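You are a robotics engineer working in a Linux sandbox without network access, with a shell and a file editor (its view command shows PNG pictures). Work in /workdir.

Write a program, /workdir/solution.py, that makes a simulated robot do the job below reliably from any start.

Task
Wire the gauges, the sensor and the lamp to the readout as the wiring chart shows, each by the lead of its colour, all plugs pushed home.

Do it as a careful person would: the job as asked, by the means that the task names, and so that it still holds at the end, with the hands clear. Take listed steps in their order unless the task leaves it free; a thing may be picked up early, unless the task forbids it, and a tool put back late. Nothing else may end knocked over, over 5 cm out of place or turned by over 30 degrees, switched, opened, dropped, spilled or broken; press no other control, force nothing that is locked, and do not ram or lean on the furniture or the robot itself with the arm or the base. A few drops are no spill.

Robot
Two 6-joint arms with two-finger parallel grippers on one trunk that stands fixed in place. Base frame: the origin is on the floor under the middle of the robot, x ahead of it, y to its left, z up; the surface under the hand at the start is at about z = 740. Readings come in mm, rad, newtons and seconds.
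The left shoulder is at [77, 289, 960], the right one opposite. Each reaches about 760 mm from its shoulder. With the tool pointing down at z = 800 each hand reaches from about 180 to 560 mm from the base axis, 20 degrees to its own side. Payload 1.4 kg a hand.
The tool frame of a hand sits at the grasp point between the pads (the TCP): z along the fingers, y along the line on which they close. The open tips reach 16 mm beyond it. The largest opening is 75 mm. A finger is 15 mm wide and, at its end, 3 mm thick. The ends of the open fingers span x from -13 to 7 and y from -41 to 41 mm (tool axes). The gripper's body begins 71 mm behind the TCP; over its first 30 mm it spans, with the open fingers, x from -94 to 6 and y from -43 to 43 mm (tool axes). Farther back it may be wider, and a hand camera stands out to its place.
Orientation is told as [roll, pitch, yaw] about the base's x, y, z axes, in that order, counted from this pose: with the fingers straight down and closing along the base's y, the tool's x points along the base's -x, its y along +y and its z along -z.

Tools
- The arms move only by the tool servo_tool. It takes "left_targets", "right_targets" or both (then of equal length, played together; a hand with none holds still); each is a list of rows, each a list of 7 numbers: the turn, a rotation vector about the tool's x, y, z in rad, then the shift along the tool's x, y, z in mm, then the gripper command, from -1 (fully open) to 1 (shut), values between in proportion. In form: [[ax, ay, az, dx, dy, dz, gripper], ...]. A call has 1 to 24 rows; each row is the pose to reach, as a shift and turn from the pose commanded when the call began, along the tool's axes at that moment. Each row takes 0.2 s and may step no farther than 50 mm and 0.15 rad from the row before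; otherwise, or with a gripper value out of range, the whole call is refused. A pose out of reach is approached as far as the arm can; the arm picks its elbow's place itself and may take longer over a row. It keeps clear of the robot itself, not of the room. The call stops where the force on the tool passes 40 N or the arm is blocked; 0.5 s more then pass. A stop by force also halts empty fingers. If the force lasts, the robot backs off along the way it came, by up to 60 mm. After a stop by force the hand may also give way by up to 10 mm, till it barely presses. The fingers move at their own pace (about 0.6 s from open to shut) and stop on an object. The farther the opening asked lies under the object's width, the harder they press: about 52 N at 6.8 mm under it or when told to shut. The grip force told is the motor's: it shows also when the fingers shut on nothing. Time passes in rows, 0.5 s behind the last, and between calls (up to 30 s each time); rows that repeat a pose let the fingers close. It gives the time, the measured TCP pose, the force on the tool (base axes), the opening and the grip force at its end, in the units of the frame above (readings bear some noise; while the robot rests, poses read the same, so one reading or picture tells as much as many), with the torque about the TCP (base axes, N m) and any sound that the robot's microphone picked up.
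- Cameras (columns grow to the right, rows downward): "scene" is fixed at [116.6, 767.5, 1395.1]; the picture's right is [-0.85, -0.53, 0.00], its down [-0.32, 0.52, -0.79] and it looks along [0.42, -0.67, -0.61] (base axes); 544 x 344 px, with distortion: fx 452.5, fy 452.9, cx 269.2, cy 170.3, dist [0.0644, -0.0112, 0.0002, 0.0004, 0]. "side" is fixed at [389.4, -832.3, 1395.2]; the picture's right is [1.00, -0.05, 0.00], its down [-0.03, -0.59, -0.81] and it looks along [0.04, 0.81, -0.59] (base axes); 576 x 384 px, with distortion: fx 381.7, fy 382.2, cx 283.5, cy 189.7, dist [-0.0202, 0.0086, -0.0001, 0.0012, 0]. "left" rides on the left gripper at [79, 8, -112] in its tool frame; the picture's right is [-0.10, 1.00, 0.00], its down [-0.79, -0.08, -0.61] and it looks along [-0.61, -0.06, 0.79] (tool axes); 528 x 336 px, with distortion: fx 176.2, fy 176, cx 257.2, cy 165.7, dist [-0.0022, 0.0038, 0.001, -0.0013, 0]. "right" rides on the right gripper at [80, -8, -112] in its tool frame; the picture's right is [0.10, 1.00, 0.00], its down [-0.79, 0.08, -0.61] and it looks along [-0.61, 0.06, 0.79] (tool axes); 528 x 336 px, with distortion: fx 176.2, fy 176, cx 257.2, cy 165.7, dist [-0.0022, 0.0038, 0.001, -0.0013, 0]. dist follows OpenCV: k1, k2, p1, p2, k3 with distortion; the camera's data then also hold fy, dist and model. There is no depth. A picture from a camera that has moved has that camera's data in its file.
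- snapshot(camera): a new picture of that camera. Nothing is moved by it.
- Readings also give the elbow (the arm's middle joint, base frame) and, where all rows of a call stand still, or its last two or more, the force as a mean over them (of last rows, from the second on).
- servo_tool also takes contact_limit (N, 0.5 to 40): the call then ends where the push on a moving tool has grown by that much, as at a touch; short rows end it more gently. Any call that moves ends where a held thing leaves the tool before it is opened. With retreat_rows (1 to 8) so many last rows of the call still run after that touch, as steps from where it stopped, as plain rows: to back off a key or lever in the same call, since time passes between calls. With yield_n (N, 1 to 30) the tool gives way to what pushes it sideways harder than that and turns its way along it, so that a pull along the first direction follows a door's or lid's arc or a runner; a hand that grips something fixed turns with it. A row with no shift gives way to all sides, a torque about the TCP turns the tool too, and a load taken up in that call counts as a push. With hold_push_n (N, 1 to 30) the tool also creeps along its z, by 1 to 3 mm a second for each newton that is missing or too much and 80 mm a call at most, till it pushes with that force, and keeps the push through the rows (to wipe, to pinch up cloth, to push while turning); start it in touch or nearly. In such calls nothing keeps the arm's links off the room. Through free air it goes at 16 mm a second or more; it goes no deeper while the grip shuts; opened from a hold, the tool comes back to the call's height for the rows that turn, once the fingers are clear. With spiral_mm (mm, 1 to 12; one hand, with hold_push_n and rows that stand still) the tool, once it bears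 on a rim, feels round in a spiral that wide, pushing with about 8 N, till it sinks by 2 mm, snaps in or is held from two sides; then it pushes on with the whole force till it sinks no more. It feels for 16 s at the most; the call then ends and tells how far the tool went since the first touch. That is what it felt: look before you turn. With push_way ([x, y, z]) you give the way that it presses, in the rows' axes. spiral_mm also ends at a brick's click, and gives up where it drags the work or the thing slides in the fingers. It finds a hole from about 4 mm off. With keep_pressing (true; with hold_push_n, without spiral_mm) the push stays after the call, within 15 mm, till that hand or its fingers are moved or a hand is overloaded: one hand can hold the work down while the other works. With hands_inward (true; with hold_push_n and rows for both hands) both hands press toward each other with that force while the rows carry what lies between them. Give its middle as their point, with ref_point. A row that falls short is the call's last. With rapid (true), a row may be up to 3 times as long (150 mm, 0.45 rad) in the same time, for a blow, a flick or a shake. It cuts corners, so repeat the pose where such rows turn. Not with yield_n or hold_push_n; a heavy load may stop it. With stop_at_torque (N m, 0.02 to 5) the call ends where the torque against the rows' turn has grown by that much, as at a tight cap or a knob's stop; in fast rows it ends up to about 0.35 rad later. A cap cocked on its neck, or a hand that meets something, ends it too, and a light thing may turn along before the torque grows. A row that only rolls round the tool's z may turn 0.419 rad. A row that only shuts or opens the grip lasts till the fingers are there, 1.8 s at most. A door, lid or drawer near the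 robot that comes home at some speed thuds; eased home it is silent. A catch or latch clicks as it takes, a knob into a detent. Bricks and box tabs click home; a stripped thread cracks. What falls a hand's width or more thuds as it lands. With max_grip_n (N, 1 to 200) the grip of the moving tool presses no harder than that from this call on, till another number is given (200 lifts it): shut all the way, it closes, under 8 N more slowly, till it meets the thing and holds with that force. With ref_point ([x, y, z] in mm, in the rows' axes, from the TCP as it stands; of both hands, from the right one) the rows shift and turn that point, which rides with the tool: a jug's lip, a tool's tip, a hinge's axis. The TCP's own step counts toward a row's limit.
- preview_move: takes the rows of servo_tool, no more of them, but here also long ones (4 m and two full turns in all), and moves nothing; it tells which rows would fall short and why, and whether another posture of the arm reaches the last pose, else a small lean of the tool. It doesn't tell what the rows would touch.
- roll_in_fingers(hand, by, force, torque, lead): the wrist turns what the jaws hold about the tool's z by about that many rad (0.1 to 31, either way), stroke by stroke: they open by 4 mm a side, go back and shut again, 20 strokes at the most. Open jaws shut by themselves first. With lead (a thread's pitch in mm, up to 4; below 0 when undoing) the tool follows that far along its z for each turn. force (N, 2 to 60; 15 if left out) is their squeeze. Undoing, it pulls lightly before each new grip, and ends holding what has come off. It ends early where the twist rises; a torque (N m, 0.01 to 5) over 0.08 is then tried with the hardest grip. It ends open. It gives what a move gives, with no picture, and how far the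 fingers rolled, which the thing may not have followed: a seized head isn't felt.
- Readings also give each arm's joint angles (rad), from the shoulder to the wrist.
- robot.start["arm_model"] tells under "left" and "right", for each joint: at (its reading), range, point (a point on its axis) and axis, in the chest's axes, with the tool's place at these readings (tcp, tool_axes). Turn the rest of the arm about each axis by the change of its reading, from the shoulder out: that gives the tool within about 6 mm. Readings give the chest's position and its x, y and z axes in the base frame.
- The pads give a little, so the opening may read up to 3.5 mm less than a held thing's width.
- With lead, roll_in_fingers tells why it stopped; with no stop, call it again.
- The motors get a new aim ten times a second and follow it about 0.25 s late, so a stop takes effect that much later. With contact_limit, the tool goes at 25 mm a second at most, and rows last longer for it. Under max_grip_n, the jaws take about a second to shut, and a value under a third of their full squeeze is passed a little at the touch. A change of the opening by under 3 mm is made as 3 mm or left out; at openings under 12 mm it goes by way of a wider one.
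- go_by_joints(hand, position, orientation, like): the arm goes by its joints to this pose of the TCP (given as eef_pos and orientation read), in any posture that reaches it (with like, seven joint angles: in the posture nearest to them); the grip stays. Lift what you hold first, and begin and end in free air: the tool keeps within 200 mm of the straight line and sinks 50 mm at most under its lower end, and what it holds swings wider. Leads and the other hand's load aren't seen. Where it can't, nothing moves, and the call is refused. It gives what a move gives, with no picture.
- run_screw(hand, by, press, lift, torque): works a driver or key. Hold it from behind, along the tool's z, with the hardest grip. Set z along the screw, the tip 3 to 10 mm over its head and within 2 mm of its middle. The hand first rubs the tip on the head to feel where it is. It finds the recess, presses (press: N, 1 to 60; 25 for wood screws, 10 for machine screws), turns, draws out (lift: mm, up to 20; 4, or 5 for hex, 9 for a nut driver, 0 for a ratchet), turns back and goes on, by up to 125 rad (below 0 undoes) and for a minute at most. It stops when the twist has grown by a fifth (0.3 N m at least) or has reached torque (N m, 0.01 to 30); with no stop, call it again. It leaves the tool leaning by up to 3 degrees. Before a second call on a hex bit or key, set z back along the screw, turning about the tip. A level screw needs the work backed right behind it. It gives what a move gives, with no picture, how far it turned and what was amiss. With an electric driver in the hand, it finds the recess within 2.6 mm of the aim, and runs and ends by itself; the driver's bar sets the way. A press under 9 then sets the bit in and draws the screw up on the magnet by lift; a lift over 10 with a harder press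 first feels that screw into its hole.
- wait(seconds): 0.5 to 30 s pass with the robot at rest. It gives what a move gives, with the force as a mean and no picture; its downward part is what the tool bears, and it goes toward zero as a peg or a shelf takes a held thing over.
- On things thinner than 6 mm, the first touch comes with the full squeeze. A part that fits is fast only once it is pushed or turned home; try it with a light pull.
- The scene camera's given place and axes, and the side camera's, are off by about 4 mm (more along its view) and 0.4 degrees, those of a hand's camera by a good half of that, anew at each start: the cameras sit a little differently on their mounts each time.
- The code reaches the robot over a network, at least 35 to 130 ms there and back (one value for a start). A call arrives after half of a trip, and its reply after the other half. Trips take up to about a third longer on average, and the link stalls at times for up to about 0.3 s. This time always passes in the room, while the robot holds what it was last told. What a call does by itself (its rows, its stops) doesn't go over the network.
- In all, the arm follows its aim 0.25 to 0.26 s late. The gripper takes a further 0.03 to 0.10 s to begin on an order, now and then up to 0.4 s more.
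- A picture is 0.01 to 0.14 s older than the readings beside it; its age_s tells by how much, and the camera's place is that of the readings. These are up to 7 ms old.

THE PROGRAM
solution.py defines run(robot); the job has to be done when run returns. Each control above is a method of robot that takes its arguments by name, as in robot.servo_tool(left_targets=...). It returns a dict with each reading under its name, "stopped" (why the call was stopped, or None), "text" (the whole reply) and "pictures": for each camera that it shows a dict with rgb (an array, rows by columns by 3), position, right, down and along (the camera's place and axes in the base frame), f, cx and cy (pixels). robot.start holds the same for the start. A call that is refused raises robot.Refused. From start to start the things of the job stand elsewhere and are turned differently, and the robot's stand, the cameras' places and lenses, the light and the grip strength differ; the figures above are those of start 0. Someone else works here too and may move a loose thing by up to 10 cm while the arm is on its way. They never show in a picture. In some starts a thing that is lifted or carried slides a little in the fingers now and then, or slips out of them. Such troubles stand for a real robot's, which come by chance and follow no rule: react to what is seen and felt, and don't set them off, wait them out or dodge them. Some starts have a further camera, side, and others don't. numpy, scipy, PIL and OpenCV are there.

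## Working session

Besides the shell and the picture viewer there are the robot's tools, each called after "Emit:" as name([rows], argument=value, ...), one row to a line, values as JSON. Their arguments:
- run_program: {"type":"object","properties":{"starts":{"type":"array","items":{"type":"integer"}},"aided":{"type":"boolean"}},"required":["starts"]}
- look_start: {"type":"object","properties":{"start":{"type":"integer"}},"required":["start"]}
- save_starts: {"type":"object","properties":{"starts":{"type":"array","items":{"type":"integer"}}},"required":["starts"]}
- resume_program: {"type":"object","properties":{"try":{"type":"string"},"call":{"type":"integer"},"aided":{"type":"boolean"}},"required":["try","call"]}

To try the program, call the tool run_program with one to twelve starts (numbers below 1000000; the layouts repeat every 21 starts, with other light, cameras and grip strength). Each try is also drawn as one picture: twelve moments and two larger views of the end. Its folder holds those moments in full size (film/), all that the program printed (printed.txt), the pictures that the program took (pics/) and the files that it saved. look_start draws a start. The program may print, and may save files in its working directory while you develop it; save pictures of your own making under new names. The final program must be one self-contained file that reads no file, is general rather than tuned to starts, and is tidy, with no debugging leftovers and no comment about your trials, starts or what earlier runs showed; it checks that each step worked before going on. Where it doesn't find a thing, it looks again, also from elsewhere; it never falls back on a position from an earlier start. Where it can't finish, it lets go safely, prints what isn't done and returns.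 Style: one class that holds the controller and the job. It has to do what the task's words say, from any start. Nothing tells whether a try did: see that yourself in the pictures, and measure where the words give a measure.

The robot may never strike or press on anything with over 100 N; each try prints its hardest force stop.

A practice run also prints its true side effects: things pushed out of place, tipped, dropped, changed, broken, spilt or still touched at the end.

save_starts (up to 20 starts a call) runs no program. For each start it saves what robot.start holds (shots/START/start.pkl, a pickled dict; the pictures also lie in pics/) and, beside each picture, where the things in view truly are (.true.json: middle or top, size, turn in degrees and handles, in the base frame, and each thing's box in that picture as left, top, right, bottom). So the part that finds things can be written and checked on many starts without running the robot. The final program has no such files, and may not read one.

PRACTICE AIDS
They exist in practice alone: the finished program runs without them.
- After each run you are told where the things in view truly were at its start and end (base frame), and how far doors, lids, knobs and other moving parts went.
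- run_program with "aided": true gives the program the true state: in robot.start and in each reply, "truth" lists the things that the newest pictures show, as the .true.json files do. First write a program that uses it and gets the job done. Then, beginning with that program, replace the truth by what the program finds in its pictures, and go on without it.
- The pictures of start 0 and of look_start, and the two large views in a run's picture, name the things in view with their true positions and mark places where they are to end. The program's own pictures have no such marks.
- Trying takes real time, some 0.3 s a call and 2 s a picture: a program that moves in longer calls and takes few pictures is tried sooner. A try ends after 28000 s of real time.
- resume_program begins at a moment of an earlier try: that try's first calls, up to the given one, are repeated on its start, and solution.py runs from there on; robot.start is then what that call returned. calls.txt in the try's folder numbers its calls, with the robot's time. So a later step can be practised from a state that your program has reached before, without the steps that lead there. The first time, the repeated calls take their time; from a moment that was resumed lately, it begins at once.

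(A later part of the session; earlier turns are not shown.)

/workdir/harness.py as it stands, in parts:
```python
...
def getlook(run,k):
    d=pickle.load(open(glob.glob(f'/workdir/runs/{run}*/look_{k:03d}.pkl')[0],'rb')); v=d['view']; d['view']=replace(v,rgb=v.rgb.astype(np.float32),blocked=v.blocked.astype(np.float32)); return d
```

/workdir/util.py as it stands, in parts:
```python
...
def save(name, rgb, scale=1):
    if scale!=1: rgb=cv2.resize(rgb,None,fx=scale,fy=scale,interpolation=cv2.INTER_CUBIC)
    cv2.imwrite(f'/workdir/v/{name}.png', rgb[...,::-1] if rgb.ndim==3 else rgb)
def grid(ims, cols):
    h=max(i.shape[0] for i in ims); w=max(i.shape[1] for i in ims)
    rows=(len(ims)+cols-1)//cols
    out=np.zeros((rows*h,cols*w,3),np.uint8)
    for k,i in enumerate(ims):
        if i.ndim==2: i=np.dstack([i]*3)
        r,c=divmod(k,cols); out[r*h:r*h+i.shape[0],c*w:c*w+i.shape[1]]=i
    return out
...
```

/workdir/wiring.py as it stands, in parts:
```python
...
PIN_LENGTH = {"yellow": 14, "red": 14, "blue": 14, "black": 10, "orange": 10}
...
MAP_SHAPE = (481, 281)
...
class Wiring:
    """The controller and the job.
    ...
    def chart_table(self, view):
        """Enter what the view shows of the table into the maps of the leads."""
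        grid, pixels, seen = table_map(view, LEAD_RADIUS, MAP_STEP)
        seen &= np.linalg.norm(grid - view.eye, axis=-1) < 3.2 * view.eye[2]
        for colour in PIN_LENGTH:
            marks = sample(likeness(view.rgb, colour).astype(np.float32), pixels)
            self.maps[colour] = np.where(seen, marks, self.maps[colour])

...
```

```bash
cd /workdir && cat runs/019*/log.txt | cut -c1-170 | sed 's/  */ /g'
```

```text
 look 12 left call 43 backing 249 corr [ 0.18 0.82 -0.15] [-0.02 0.07 0. ] 
 found 1.00 [145.54 251.84 8. ] heading 27.0 pitch 0.0 roll 0.0 share 0.00
 option False pinch (20, 0)
 look 13 left call 45 backing 107 corr [ 1. -0.28 0.96] [-0.09 0.02 0.17] 
 cable 1.00 [ 71.61 211.93 8. ] heading 27.0 pitch 0.0 roll 0.0 share 0.00
 look 14 left call 47 backing 82 corr [ 0.09 -1.64 0.47] [-0.05 -0.01 -0.14] 
 cable 1.00 [ 71.61 211.93 8. ] heading 27.0 pitch 0.0 roll 0.0 share 0.00
down t 59.6 p [ 62.48 208.77 22.77] d [-1.2 0.88 -0.14] [-0.09 0.11 0.06] F [-0.7, -0.2, -0.1] w 30.2 0.0
down t 60.5 p [ 63.66 208.32 19.35] d [-0.02 0.43 -0.56] [-0.09 0.12 0.06] F [-0.8, 0.4, 1.1] w 30.2 0.0
down t 61.3 p [ 63.35 208.43 18.15] d [-0.33 0.54 1.23] [-0.09 0.12 0.06] F [-0.8, -0.5, 6.3] w 30.4 0.4
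down t 62.1 p [ 63.26 208.54 17.54] d [-0.42 0.65 3.63] [-0.02 0.34 0.06] F [-3.4, 0.7, 15.8] w 30.4 1.4
pinched t 63.4 p [ 64.46 207.64 17.54] d [ 0.74 -0.21 3.61] [0.03 0.24 0.06] F [-3.1, 1.4, 12.3] w 2.6 52.0
 rest [ 80. 260. 8.] heading 44.7 pitch 0.0 roll 0.0 share 0.00
 look 15 left call 56 backing 80 corr [-0.29 0.53 1.04] [-0.12 -0.03 -0.18] true-est [26.2 5.1 1.4] tilt 64 est 90
 look 16 left call 62 backing 237 corr [ 0.35 -1.46 -0.18] [-0.08 0.01 -0.26] 
 found 1.00 [ 81.62 267.48 8. ] heading 45.0 pitch 0.0 roll 0.0 share 0.00
 option False pick (15, 0)
 look 17 left call 64 backing 95 corr [0.02 0.03 1.14] [0.13 0.23 0.3 ] 
 table [ 82.11 267.8 7.9 ] heading 47.4 pitch 0.1 roll -0.7 share 0.96
 look 18 left call 66 backing 73 corr [-0.22 -0.89 0.02] [-0.12 -0.01 0.06] 
 table [ 82.06 267.92 7.91] heading 47.5 pitch 0.6 roll -1.1 share 0.96
 look 19 left call 68 backing 71 corr [ 0.09 -0.49 0. ] [ 0.06 0.21 -0.08] 
 table [ 82.07 267.77 7.97] heading 47.5 pitch 0.8 roll -0.9 share 0.96
 look 20 left call 70 backing 59 corr [ 0.19 0.03 -0.27] [-0.08 -0.25 0.1 ] 
 table [ 82.24 267.77 7.86] heading 47.4 pitch 0.6 roll -0.5 share 0.86
 held [-4.21 0.44 12.38] alpha -75.6 [-0.6 -0.13] share 0.86
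 look 21 left call 72 backing 66 corr [ 0.19 0.17 -0.32] [-0.02 -0.11 0.02] true-est [-0.2 0.1 -0.5] tilt 90 est 89
 rest [ 40. 200. 8.] heading 34.4 pitch 0.0 roll 0.0 share 0.00
 look 22 left call 75 backing 85 corr [-0.92 -0.03 0.97] [ 0.13 0.07 -0.11] true-est [ 1.1 -0.6 -0.9] tilt 90 est 90
 look 23 left call 81 backing 235 corr [0.39 0.77 0.34] [0. 0.13 0.09] 
 found 1.00 [ 41.1 198.47 8. ] heading 39.0 pitch 0.0 roll 0.0 share 0.00
 option False pick (15, 0)
 look 24 left call 83 backing 96 corr [0.52 1.28 0. ] [-0.07 0.02 0.14] 
 table [ 42.66 201.1 7.84] heading 38.4 pitch -0.6 roll 0.5 share 0.96
 look 25 left call 85 backing 82 corr [0.14 0.72 0.42] [ 0.01 0.04 -0.01] 
 table [ 42.7 201.45 8.03] heading 38.6 pitch -0.9 roll 0.6 share 0.96
 look 26 left call 87 backing 80 corr [-0.49 -0.28 -0.2 ] [-0.06 -0.04 -0.14] 
 table [ 43.02 201.45 7.94] heading 38.4 pitch -1.4 roll 0.0 share 0.93
 look 27 left call 89 backing 59 corr [-0.15 0.37 0.34] [-0.09 0.04 0.01] 
 table [ 42.99 201.59 8.09] heading 39.0 pitch -1.8 roll 0.9 share 0.82
 held [-4.69 0. 12.6 ] alpha -73.2 [0.9 0.75] share 0.82
 look 28 left call 91 backing 57 corr [-0.95 0.61 0.56] [-0.12 0.07 -0.08] true-est [-0.8 -0.7 -2.1] tilt 85 est 88
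 rest [ 80. 260. 8.] heading 44.7 pitch 0.0 roll 0.0 share 0.00
 look 29 left call 94 backing 76 corr [0.04 0.8 0.33] [0.03 0.16 0.32] true-est [-1.1 -0.6 -1.8] tilt 87 est 90
 look 30 left call 100 backing 239 corr [-0.03 -0.5 -0.64] [ 0.03 -0.02 -0.14] 
 found 1.00 [ 80.47 256.36 8. ] heading 45.0 pitch 0.0 roll 0.0 share 0.00
 option False pick (15, 0)
 look 31 left call 102 backing 85 corr [-0.18 0.04 0.83] [0.06 0.21 0.07] 
 table [ 80.76 256.82 7.93] heading 48.9 pitch 0.2 roll -1.1 share 0.96
 look 32 left call 104 backing 76 corr [-0.14 0.03 0.04] [-0.09 -0.04 0.08] 
 table [ 80.59 256.79 7.93] heading 49.1 pitch 0.5 roll -1.2 share 0.96
 look 33 left call 106 backing 69 corr [-0.27 -1.07 -0.02] [-0.05 0.15 -0.14] 
 table [ 80.64 256.96 7.93] heading 49.1 pitch 0.7 roll -0.9 share 0.96
 look 34 left call 108 backing 60 corr [ 0.77 0.38 -0.45] [-0.11 -0.16 0.17] 
 table [ 80.62 256.84 7.86] heading 48.8 pitch 0.4 roll -1.0 share 0.86
 held [-4.12 0.61 12.45] alpha -75.4 [-0.87 -0.31] share 0.86
 look 35 left call 110 backing 61 corr [ 0.05 0.32 -0.48] [-0.01 -0.12 0.04] true-est [-0.3 0. -0.5] tilt 90 est 90
 rest [ 40. 200. 8.] heading 34.4 pitch 0.0 roll 0.0 share 0.00
 look 36 left call 113 backing 83 corr [-0.24 -0.63 0.39] [ 0.11 0.02 -0.08] true-est [ 1.2 0.2 -1. ] tilt 89 est 90
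```

```bash
cd /workdir && cat > maps.py <<'E'
import sys; from harness import *; import util
COL={'red':(220,0,0),'yellow':(200,200,0),'blue':(0,0,255),'black':(0,0,0),'orange':(255,120,0)}
ims=[]
for a in sys.argv[1:]:
    run,ks=a.split(':'); j=Wiring.__new__(Wiring); j.maps={n:np.full(MAP_SHAPE,np.nan,np.float32) for n in PIN_LENGTH}
    for k in ks.split(','): d=getlook(run,int(k)); j.chart_table(d['view'])
    im=np.full(MAP_SHAPE+(3,),255.); im[np.isnan(j.maps['red'])]=(200,255,200)
    for c in ('black','red','yellow','blue','orange'):
        m=np.nan_to_num(j.maps[c])[...,None]; im=im*(1-m)+m*np.array(COL[c])
    im=im.astype(np.uint8).transpose(1,0,2)[::-1,::-1]; im=im[60:,:260] if d['hand']=='left' else im[60:,220:]
    ims+=[util.lab(cv2.resize(im,None,fx=1.5,fy=1.5),a)[:,:390],d['view'].rgb.astype(np.uint8)[::-1,::-1][:,70:460]]
util.save('a',util.grid(ims,4))
E
python maps.py 019:16 019:23; python - <<'E'
from harness import *
for r in ('012_start1','012_start17','012_start9'):
    for f in sorted(glob.glob(f'/workdir/runs/{r}/look_*.pkl'))[:60:3]:
        pass
E
```

```text
(no output)
```

View /workdir/v/a.png

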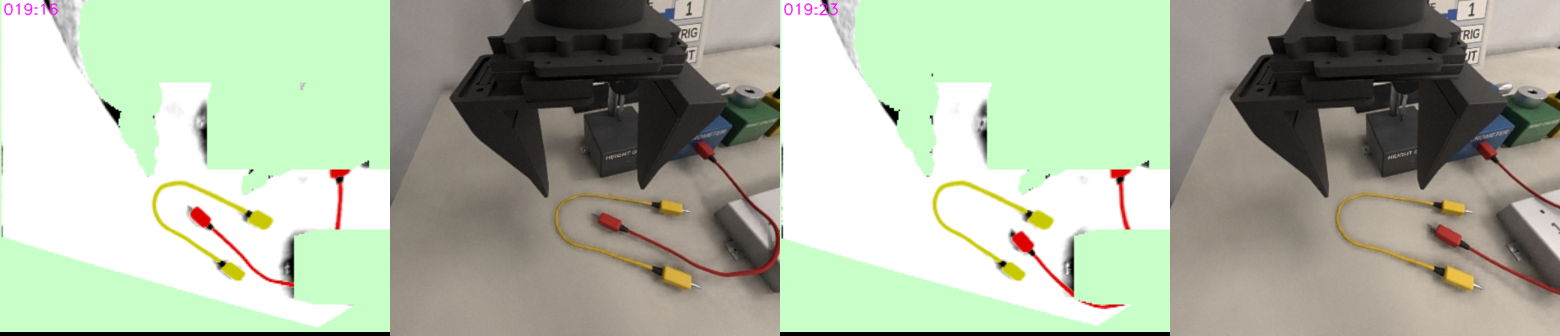

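```bash
cd /workdir && ls && wc -l src/*.py harness.py && cat src/00_head.py
```

```text
Cs.pkl
O.pkl
__pycache__
ba.py
build.sh
cam.py
dev.py
fitrig.py
handfit.py
harness.py
kin.py
maps.py
pics
replay.py
rig.pkl
runs
sheet.py
shots
show.py
solution.py
src
start0
t1.py
t10.py
t11.py
t12.py
t13.py
t14.py
t15.py
t16.py
t17.py
t18.py
t19.py
t2.py
t3.py
t4.py
t5.py
t6.py
t7.out
t7.py
t8.py
t9.py
util.py
v
wiring.py
  309 src/00_head.py
  273 src/10_vision.py
  153 src/20_plugs.py
  597 src/30_job.py
   68 harness.py
 1400 total
"""Wire the gauges, the sensor and the lamp to the readout.

All planning is done in the bench frame: its origin is on the table under the middle of the
readout, x points at the instruments and z up.  Lengths are in mm, poses are 4 x 4 matrices.
A plug's frame sits in the middle of its body, with z along the pin and y across the fingers.
"""
from dataclasses import dataclass, replace
from itertools import islice

import cv2
import numpy as np
from scipy.spatial.transform import Rotation

HANDS = ("left", "right")
SIDE = {"left": 1, "right": -1}
JOINTS = [0, 1, 3, 4, 5, 6]                     # the readings carry one dummy joint
STIFFNESS = np.array([330e3, 400e3, 300e3, 16e3, 15e3, 15e3])      # N mm / rad
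TABLE_HEIGHT = 740.0
FULL_OPENING = 75.0

# Housings as x0, x1, y0, y1, height.
HOUSINGS = {
    "readout": (-52, 52, -110, 110, 41),
    "height gauge": (165, 275, 155, 255, 64),
    "micrometer": (165, 255, 15, 125, 64),
    "ring gauge": (165, 255, -95, -15, 64),
    "sensor": (165, 235, -180, -120, 64),
    "lamp": (165, 235, -265, -205, 64),
}
HOUSING_ROUNDING = 3.0
DISPLAY = (-42, -14, -22, 98)
# What stands on the housings, and the room that the chart takes.
FITTINGS = ((205, 268, 175, 235, 200), (205, 245, -15, 118, 112), (200, 252, -82, -28, 86),
            (202, 226, -176, -124, 110), (190, 236, -258, -212, 184))
CHART_ROOM = (310, 600, -215, 345, 330)
TABLE = (-105, 595, -600, 600)
SHELF = (-200, 162, -440, 440, 800, 875)        # the robot's own, in the base frame

DEVICE_SOCKETS = {name: (165, (box[2] + box[3]) / 2, 34)
                  for name, box in HOUSINGS.items() if name != "readout"}
READOUT_SOCKETS = {name: (30, y, 41)
                   for name, y in zip(("1", "2", "3", "TRIG", "OUT"), (80, 40, 0, -40, -80))}
SOCKETS = {**DEVICE_SOCKETS, **READOUT_SOCKETS}
WIDE_SOCKETS = ("sensor", "lamp", "TRIG", "OUT")

# The wiring chart, from the middle of the bench outward so that no lead has to pass under another.
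WIRING = (("red", "micrometer", "3"), ("blue", "ring gauge", "1"), ("yellow", "height gauge", "2"),
          ("black", "sensor", "TRIG"), ("orange", "lamp", "OUT"))

HUES = {"red": 2, "orange": 24.5, "yellow": 48, "blue": 221, "green": 135}
PIN_LENGTH = {"yellow": 14, "red": 14, "blue": 14, "black": 10, "orange": 10}
PLUG_HALF = np.array([8.0, 8.0, 16.0])
PLUG_ROUNDING = 3.0
FINGERTIPS = np.array([(5.5, 0, 16), (-6, 0, 16)])      # the corners of the fingers' ends
GRIP_POINT = np.array([-3.0, 0.0, 9.0])         # the middle of the pads' hold on a plug
LEAD_RADIUS = 2.5
HOVER = 65
PIVOT = np.array([1.0, 0.0, 12.0])              # about which a plug turns in a light grip
LIGHT_GRIP = 5
READOUT_TILT = 30
LANE = 70                                       # plugs are carried this side of the instruments
OUTSIDE = 360                                   # and this far out past the ends of their row
LEAD_SPAN = 280
ATTEMPTS = 10
FACE_DEPTH = 3                                  # how deep a pin seems to be that bears on a housing
SEARCH = ((0, 0), (-3.5, 0), (3.5, 0), (0, 3.5), (0, -3.5), (-7, 0), (7, 0),
          (-3.5, 3.5), (3.5, -3.5), (-3.5, -3.5), (3.5, 3.5))
GRASP_OPENING = 30
# Ways to take a lying plug, as the tool's tilt and its turn from the pin's heading.
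DEVICE_WAY = (40, 0)                            # from behind, for a level socket
READOUT_WAYS = [(tilt, 0) for tilt in (40, 30, 20, 10)]
OTHER_WAYS = [(tilt, yaw) for yaw in (0, 180) for tilt in (15, 30, 0, 40, -15)]
CABLE_WAYS = [(tilt, yaw) for yaw in (0, 180, 25, -25, 155, -155, 50, -50, 130, -130)
              for tilt in (20, 45)]
# Where the left hand looks over the table from: x, y, z, heading, tilt.
VIEWPOINTS = ((70, 300, 150, -10, 0), (200, 370, 150, -10, 10), (-30, 250, 150, -40, -15),
              (60, 120, 200, -20, 10), (130, 430, 150, 30, 0), (260, 380, 170, -30, 35))
MAP_STEP = 2.5
MAP_SHAPE = (481, 281)
# Stretches of an open finger's outline as its camera sees it.
FINGER_EDGES = np.array([[(-21.2, 37.5, -3.7), (-7.5, 37.5, 12.9)],
                         [(-5, 37.5, 15.3), (3, 37.5, 16)], [(5, 41.2, 14), (5, 44.9, -6)]])


class Trouble(Exception):
    """A step did not work out; the job may try it again."""


# ---------------------------------------------------------------- geometry

def pose(rotation=np.eye(3), position=(0, 0, 0)):
    result = np.eye(4)
    result[:3, :3], result[:3, 3] = rotation, position
    return result


def shift(x, y=None, z=None):
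    return pose(position=x if y is None else (x, y, z))


def turn(vector):
    return pose(cv2.Rodrigues(np.asarray(vector, float))[0])


def screw(twist):
    """The pose for a shift (mm) and a rotation vector (rad), given as six numbers."""
    return shift(twist[:3]) @ turn(twist[3:])


def twist_of(frame):
    return np.r_[frame[:3, 3], cv2.Rodrigues(frame[:3, :3])[0].ravel()]


def inverse(frame):
    return pose(frame[:3, :3].T, -frame[:3, :3].T @ frame[:3, 3])


def carry(frame, points):
    return np.asarray(points, float) @ frame[:3, :3].T + frame[:3, 3]


def unit(vectors):
    return vectors / (np.linalg.norm(vectors, axis=-1, keepdims=True) + 1e-12)


def nearest_rotation(matrix):
    u, _, vt = np.linalg.svd(np.asarray(matrix, float))
    return u @ vt


def tool_pose(position, heading=0.0, tilt=0.0):
    """Fingers down, then leaning forward by tilt, the whole turned to heading (degrees)."""
    return (shift(position) @ turn([0, 0, np.radians(heading)])
            @ turn([0, np.radians(180 - tilt), 0]))


def lying_plug(x, y, heading):
    return tool_pose((x, y, PLUG_HALF[0]), heading, 90)


def heading_of(frame):
    return np.degrees(np.arctan2(-frame[0, 1], frame[1, 1]))


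def bearing(way):
    return np.degrees(np.arctan2(way[1], way[0]))


def wrap(degrees):
    return (degrees + 180) % 360 - 180


def sizes(millimetres, degrees):
    """Six numbers to scale a twist by, from one or three lengths and one or three angles."""
    return np.r_[np.ones(3) * millimetres, np.radians(np.ones(3) * degrees)]


def nudge(frame, twist):
    """The frame shifted, and turned about its own origin, in the outer axes."""
    return pose(turn(twist[3:])[:3, :3] @ frame[:3, :3], frame[:3, 3] + twist[:3])


def difference(frame, other):
    """The nudge that takes `other` to `frame`."""
    return np.r_[frame[:3, 3] - other[:3, 3], twist_of(frame @ inverse(other))[3:]]


def between(start, end, millimetres, radians):
    """Poses on the straight way to `end`, no farther apart than this."""
    way = difference(end, start)
    count = int(max(np.linalg.norm(way[:3]) / millimetres, np.linalg.norm(way[3:]) / radians)) + 1
    return [nudge(start, way * k / count) for k in range(1, count + 1)]


def pin_angle(held):
    """How far (degrees) a held plug's pin is turned from the fingers toward the camera."""
    return np.degrees(np.arctan2(held[0, 2], held[2, 2]))


def squared(held):
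    """A plug's pose in the tool frame once the fingers have centred and aligned it."""
    return shift(held[0, 3], 0, held[2, 3]) @ turn([0, np.radians(pin_angle(held)), 0])


def box_limits(boxes, floor=0):
    """Lower and upper corners of boxes that stand on the table, or at this height."""
    boxes = np.array(list(boxes), float)
    return np.c_[boxes[:, [0, 2]], np.full(len(boxes), floor)], boxes[:, [1, 3, 4]]


def box_distance(points, low, high):
    """From each point to the nearest box; below zero inside one."""
    gap = np.maximum(low - points[..., None, :], points[..., None, :] - high)
    return (np.linalg.norm(np.maximum(gap, 0), axis=-1) + np.minimum(gap.max(-1), 0)).min(-1)


def hidden(points, eye, low, high):
    """Which points lie behind or inside one of the boxes, seen from the eye."""
    way = (eye - points)[..., None, :] + 1e-9
    a, b = (low - points[..., None, :]) / way, (high - points[..., None, :]) / way
    enter, leave = np.minimum(a, b).max(-1), np.maximum(a, b).min(-1)
    return ((leave > np.maximum(enter, 0)) & (enter < 1)).any(-1)


def box_outline(centre, half, rounding, eye, spacing):
    """Points and directions on the edges that the eye sees of a rounded box.

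    The third result tells which of them are on its silhouette.
    """
    points, ways, outer = [], [], []
    for axis in range(3):
        a, b = (axis + 1) % 3, (axis + 2) % 3
        reach = half[axis] - rounding - 0.5
        steps = np.linspace(-reach, reach, max(3, int(2 * reach / spacing)))
        for sign_a, sign_b in ((1, 1), (1, -1), (-1, 1), (-1, -1)):
            out = np.zeros(3)
            out[a], out[b] = sign_a, sign_b
            core = centre + out * (half - rounding)
            facing = (eye - core) * out
            seen = int(facing[a] > rounding) + int(facing[b] > rounding)
            if not seen:
                continue
            way = np.eye(3)[axis]
            normal = unit(out if seen == 2 else np.cross(way, eye - core))
            normal = normal * np.sign(normal @ out)
            points += [core + rounding * normal + s * way for s in steps]
            ways += [way] * len(steps)
            outer += [seen == 1] * len(steps)
    return np.array(points), np.array(ways), np.array(outer)


def hand_spheres(opening):
    """Spheres (x, y, z, radius) that wrap the gripper and its camera, in the tool frame."""
    gap = opening / 2
    finger = [(2, 1.5, 13, 3.5), (-4, 1.5, 13, 3.5), (1, 3, 2, 6), (-12, 3, 1, 6), (-3, 6, -16, 10),
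              (-23, 5, -16, 9), (-8, 10, -42, 15), (-42, 9, -38, 13), (-66, 8, -50, 10),
              (-87, 6, -58, 8)]
    fingers = [(x, side * (gap + y), z, r) for x, y, z, r in finger for side in (1, -1)]
    body = [(x, y, -76, 16) for x in (-10, -44, -78) for y in (-30, 0, 30)]
    body += [(-44, 0, z, 33) for z in (-105, -140, -175)]
    camera = [(x, 0, -120, 8) for x in (5, 25, 45, 62)] + [(86, 0, -120, 21)]
    return np.array(fingers + body + camera, float)


@dataclass
class Chain:
    """An arm's joints, as axes in space at the angles `rest`."""

    rest: np.ndarray
    limits: np.ndarray
    points: np.ndarray
    axes: np.ndarray
    tool: np.ndarray

    @classmethod
    def of(cls, model, chest):
        rest, limits, points, axes = (np.array(model[key], float)[JOINTS]
                                      for key in ("at", "range", "point", "axis"))
        tool = pose(nearest_rotation(np.transpose(model["tool_axes"])), model["tcp"])
        return cls(rest, limits, carry(chest, points), unit(axes) @ chest[:3, :3].T, chest @ tool)

    def links(self, angles):
        """The tool's pose, and each joint's point and axis."""
        frame, points, axes = np.eye(4), [], []
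        for point, axis, angle in zip(self.points, self.axes, angles - self.rest):
            points.append(frame[:3, :3] @ point + frame[:3, 3])
            axes.append(frame[:3, :3] @ axis)
            rotation = cv2.Rodrigues(axis * angle)[0]
            frame = frame @ pose(rotation, point - rotation @ point)
        return frame @ self.tool, np.array(points), np.array(axes)

    def jacobian(self, angles):
        tool, points, axes = self.links(angles)
        return tool, np.vstack([np.cross(axes, tool[:3, 3] - points).T, axes.T])

    def solve(self, goal, seed=None):
        """Joint angles for a tool pose, or None if the arm cannot take it."""
        if seed is None:
            offset = goal[:3, 3] - self.points[0]
            azimuth = np.arctan2(offset[1], offset[0])
            roll = (np.radians(heading_of(goal)) - azimuth + np.pi) % (2 * np.pi) - np.pi
            seed = np.array([azimuth * self.axes[0, 2], 0.7, 1.5, 0.5, np.pi / 2,
                             -np.clip(roll, -1.6, 1.6) * self.axes[0, 2]])
        weights = np.array([1, 1, 1, 200, 200, 200.0])
        angles = seed
        for _ in range(25):
            tool, jacobian = self.jacobian(angles)
            error = weights * difference(goal, tool)
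            if np.abs(error).max() < 0.05:
                return angles
            jacobian = jacobian * weights[:, None]
            step = np.linalg.solve(jacobian.T @ jacobian + 25 * np.eye(6), jacobian.T @ error)
            angles = np.clip(angles + step * min(1, 0.5 / np.abs(step).max()), *self.limits.T)
        return None

    def slack(self, angles):
        """How far (degrees) the nearest joint is from its stop."""
        return np.degrees(np.minimum(angles - self.limits[:, 0], self.limits[:, 1] - angles).min())

    def spheres(self, angles, opening):
        """Spheres round the hand, then the wrist and the forearm."""
        tool, points, axes = self.links(angles)
        hand = hand_spheres(opening)
        hand[:, :3] = carry(tool, hand[:, :3])
        arm = [(*(points[4] + 25 * axes[4]), 38), (*(points[3] + points[4]) / 2, 38)]
        arm += [(*(points[3] + s * (points[2] - points[3])), 42) for s in np.linspace(0, 1, 6)]
        return np.vstack([hand, arm])
```

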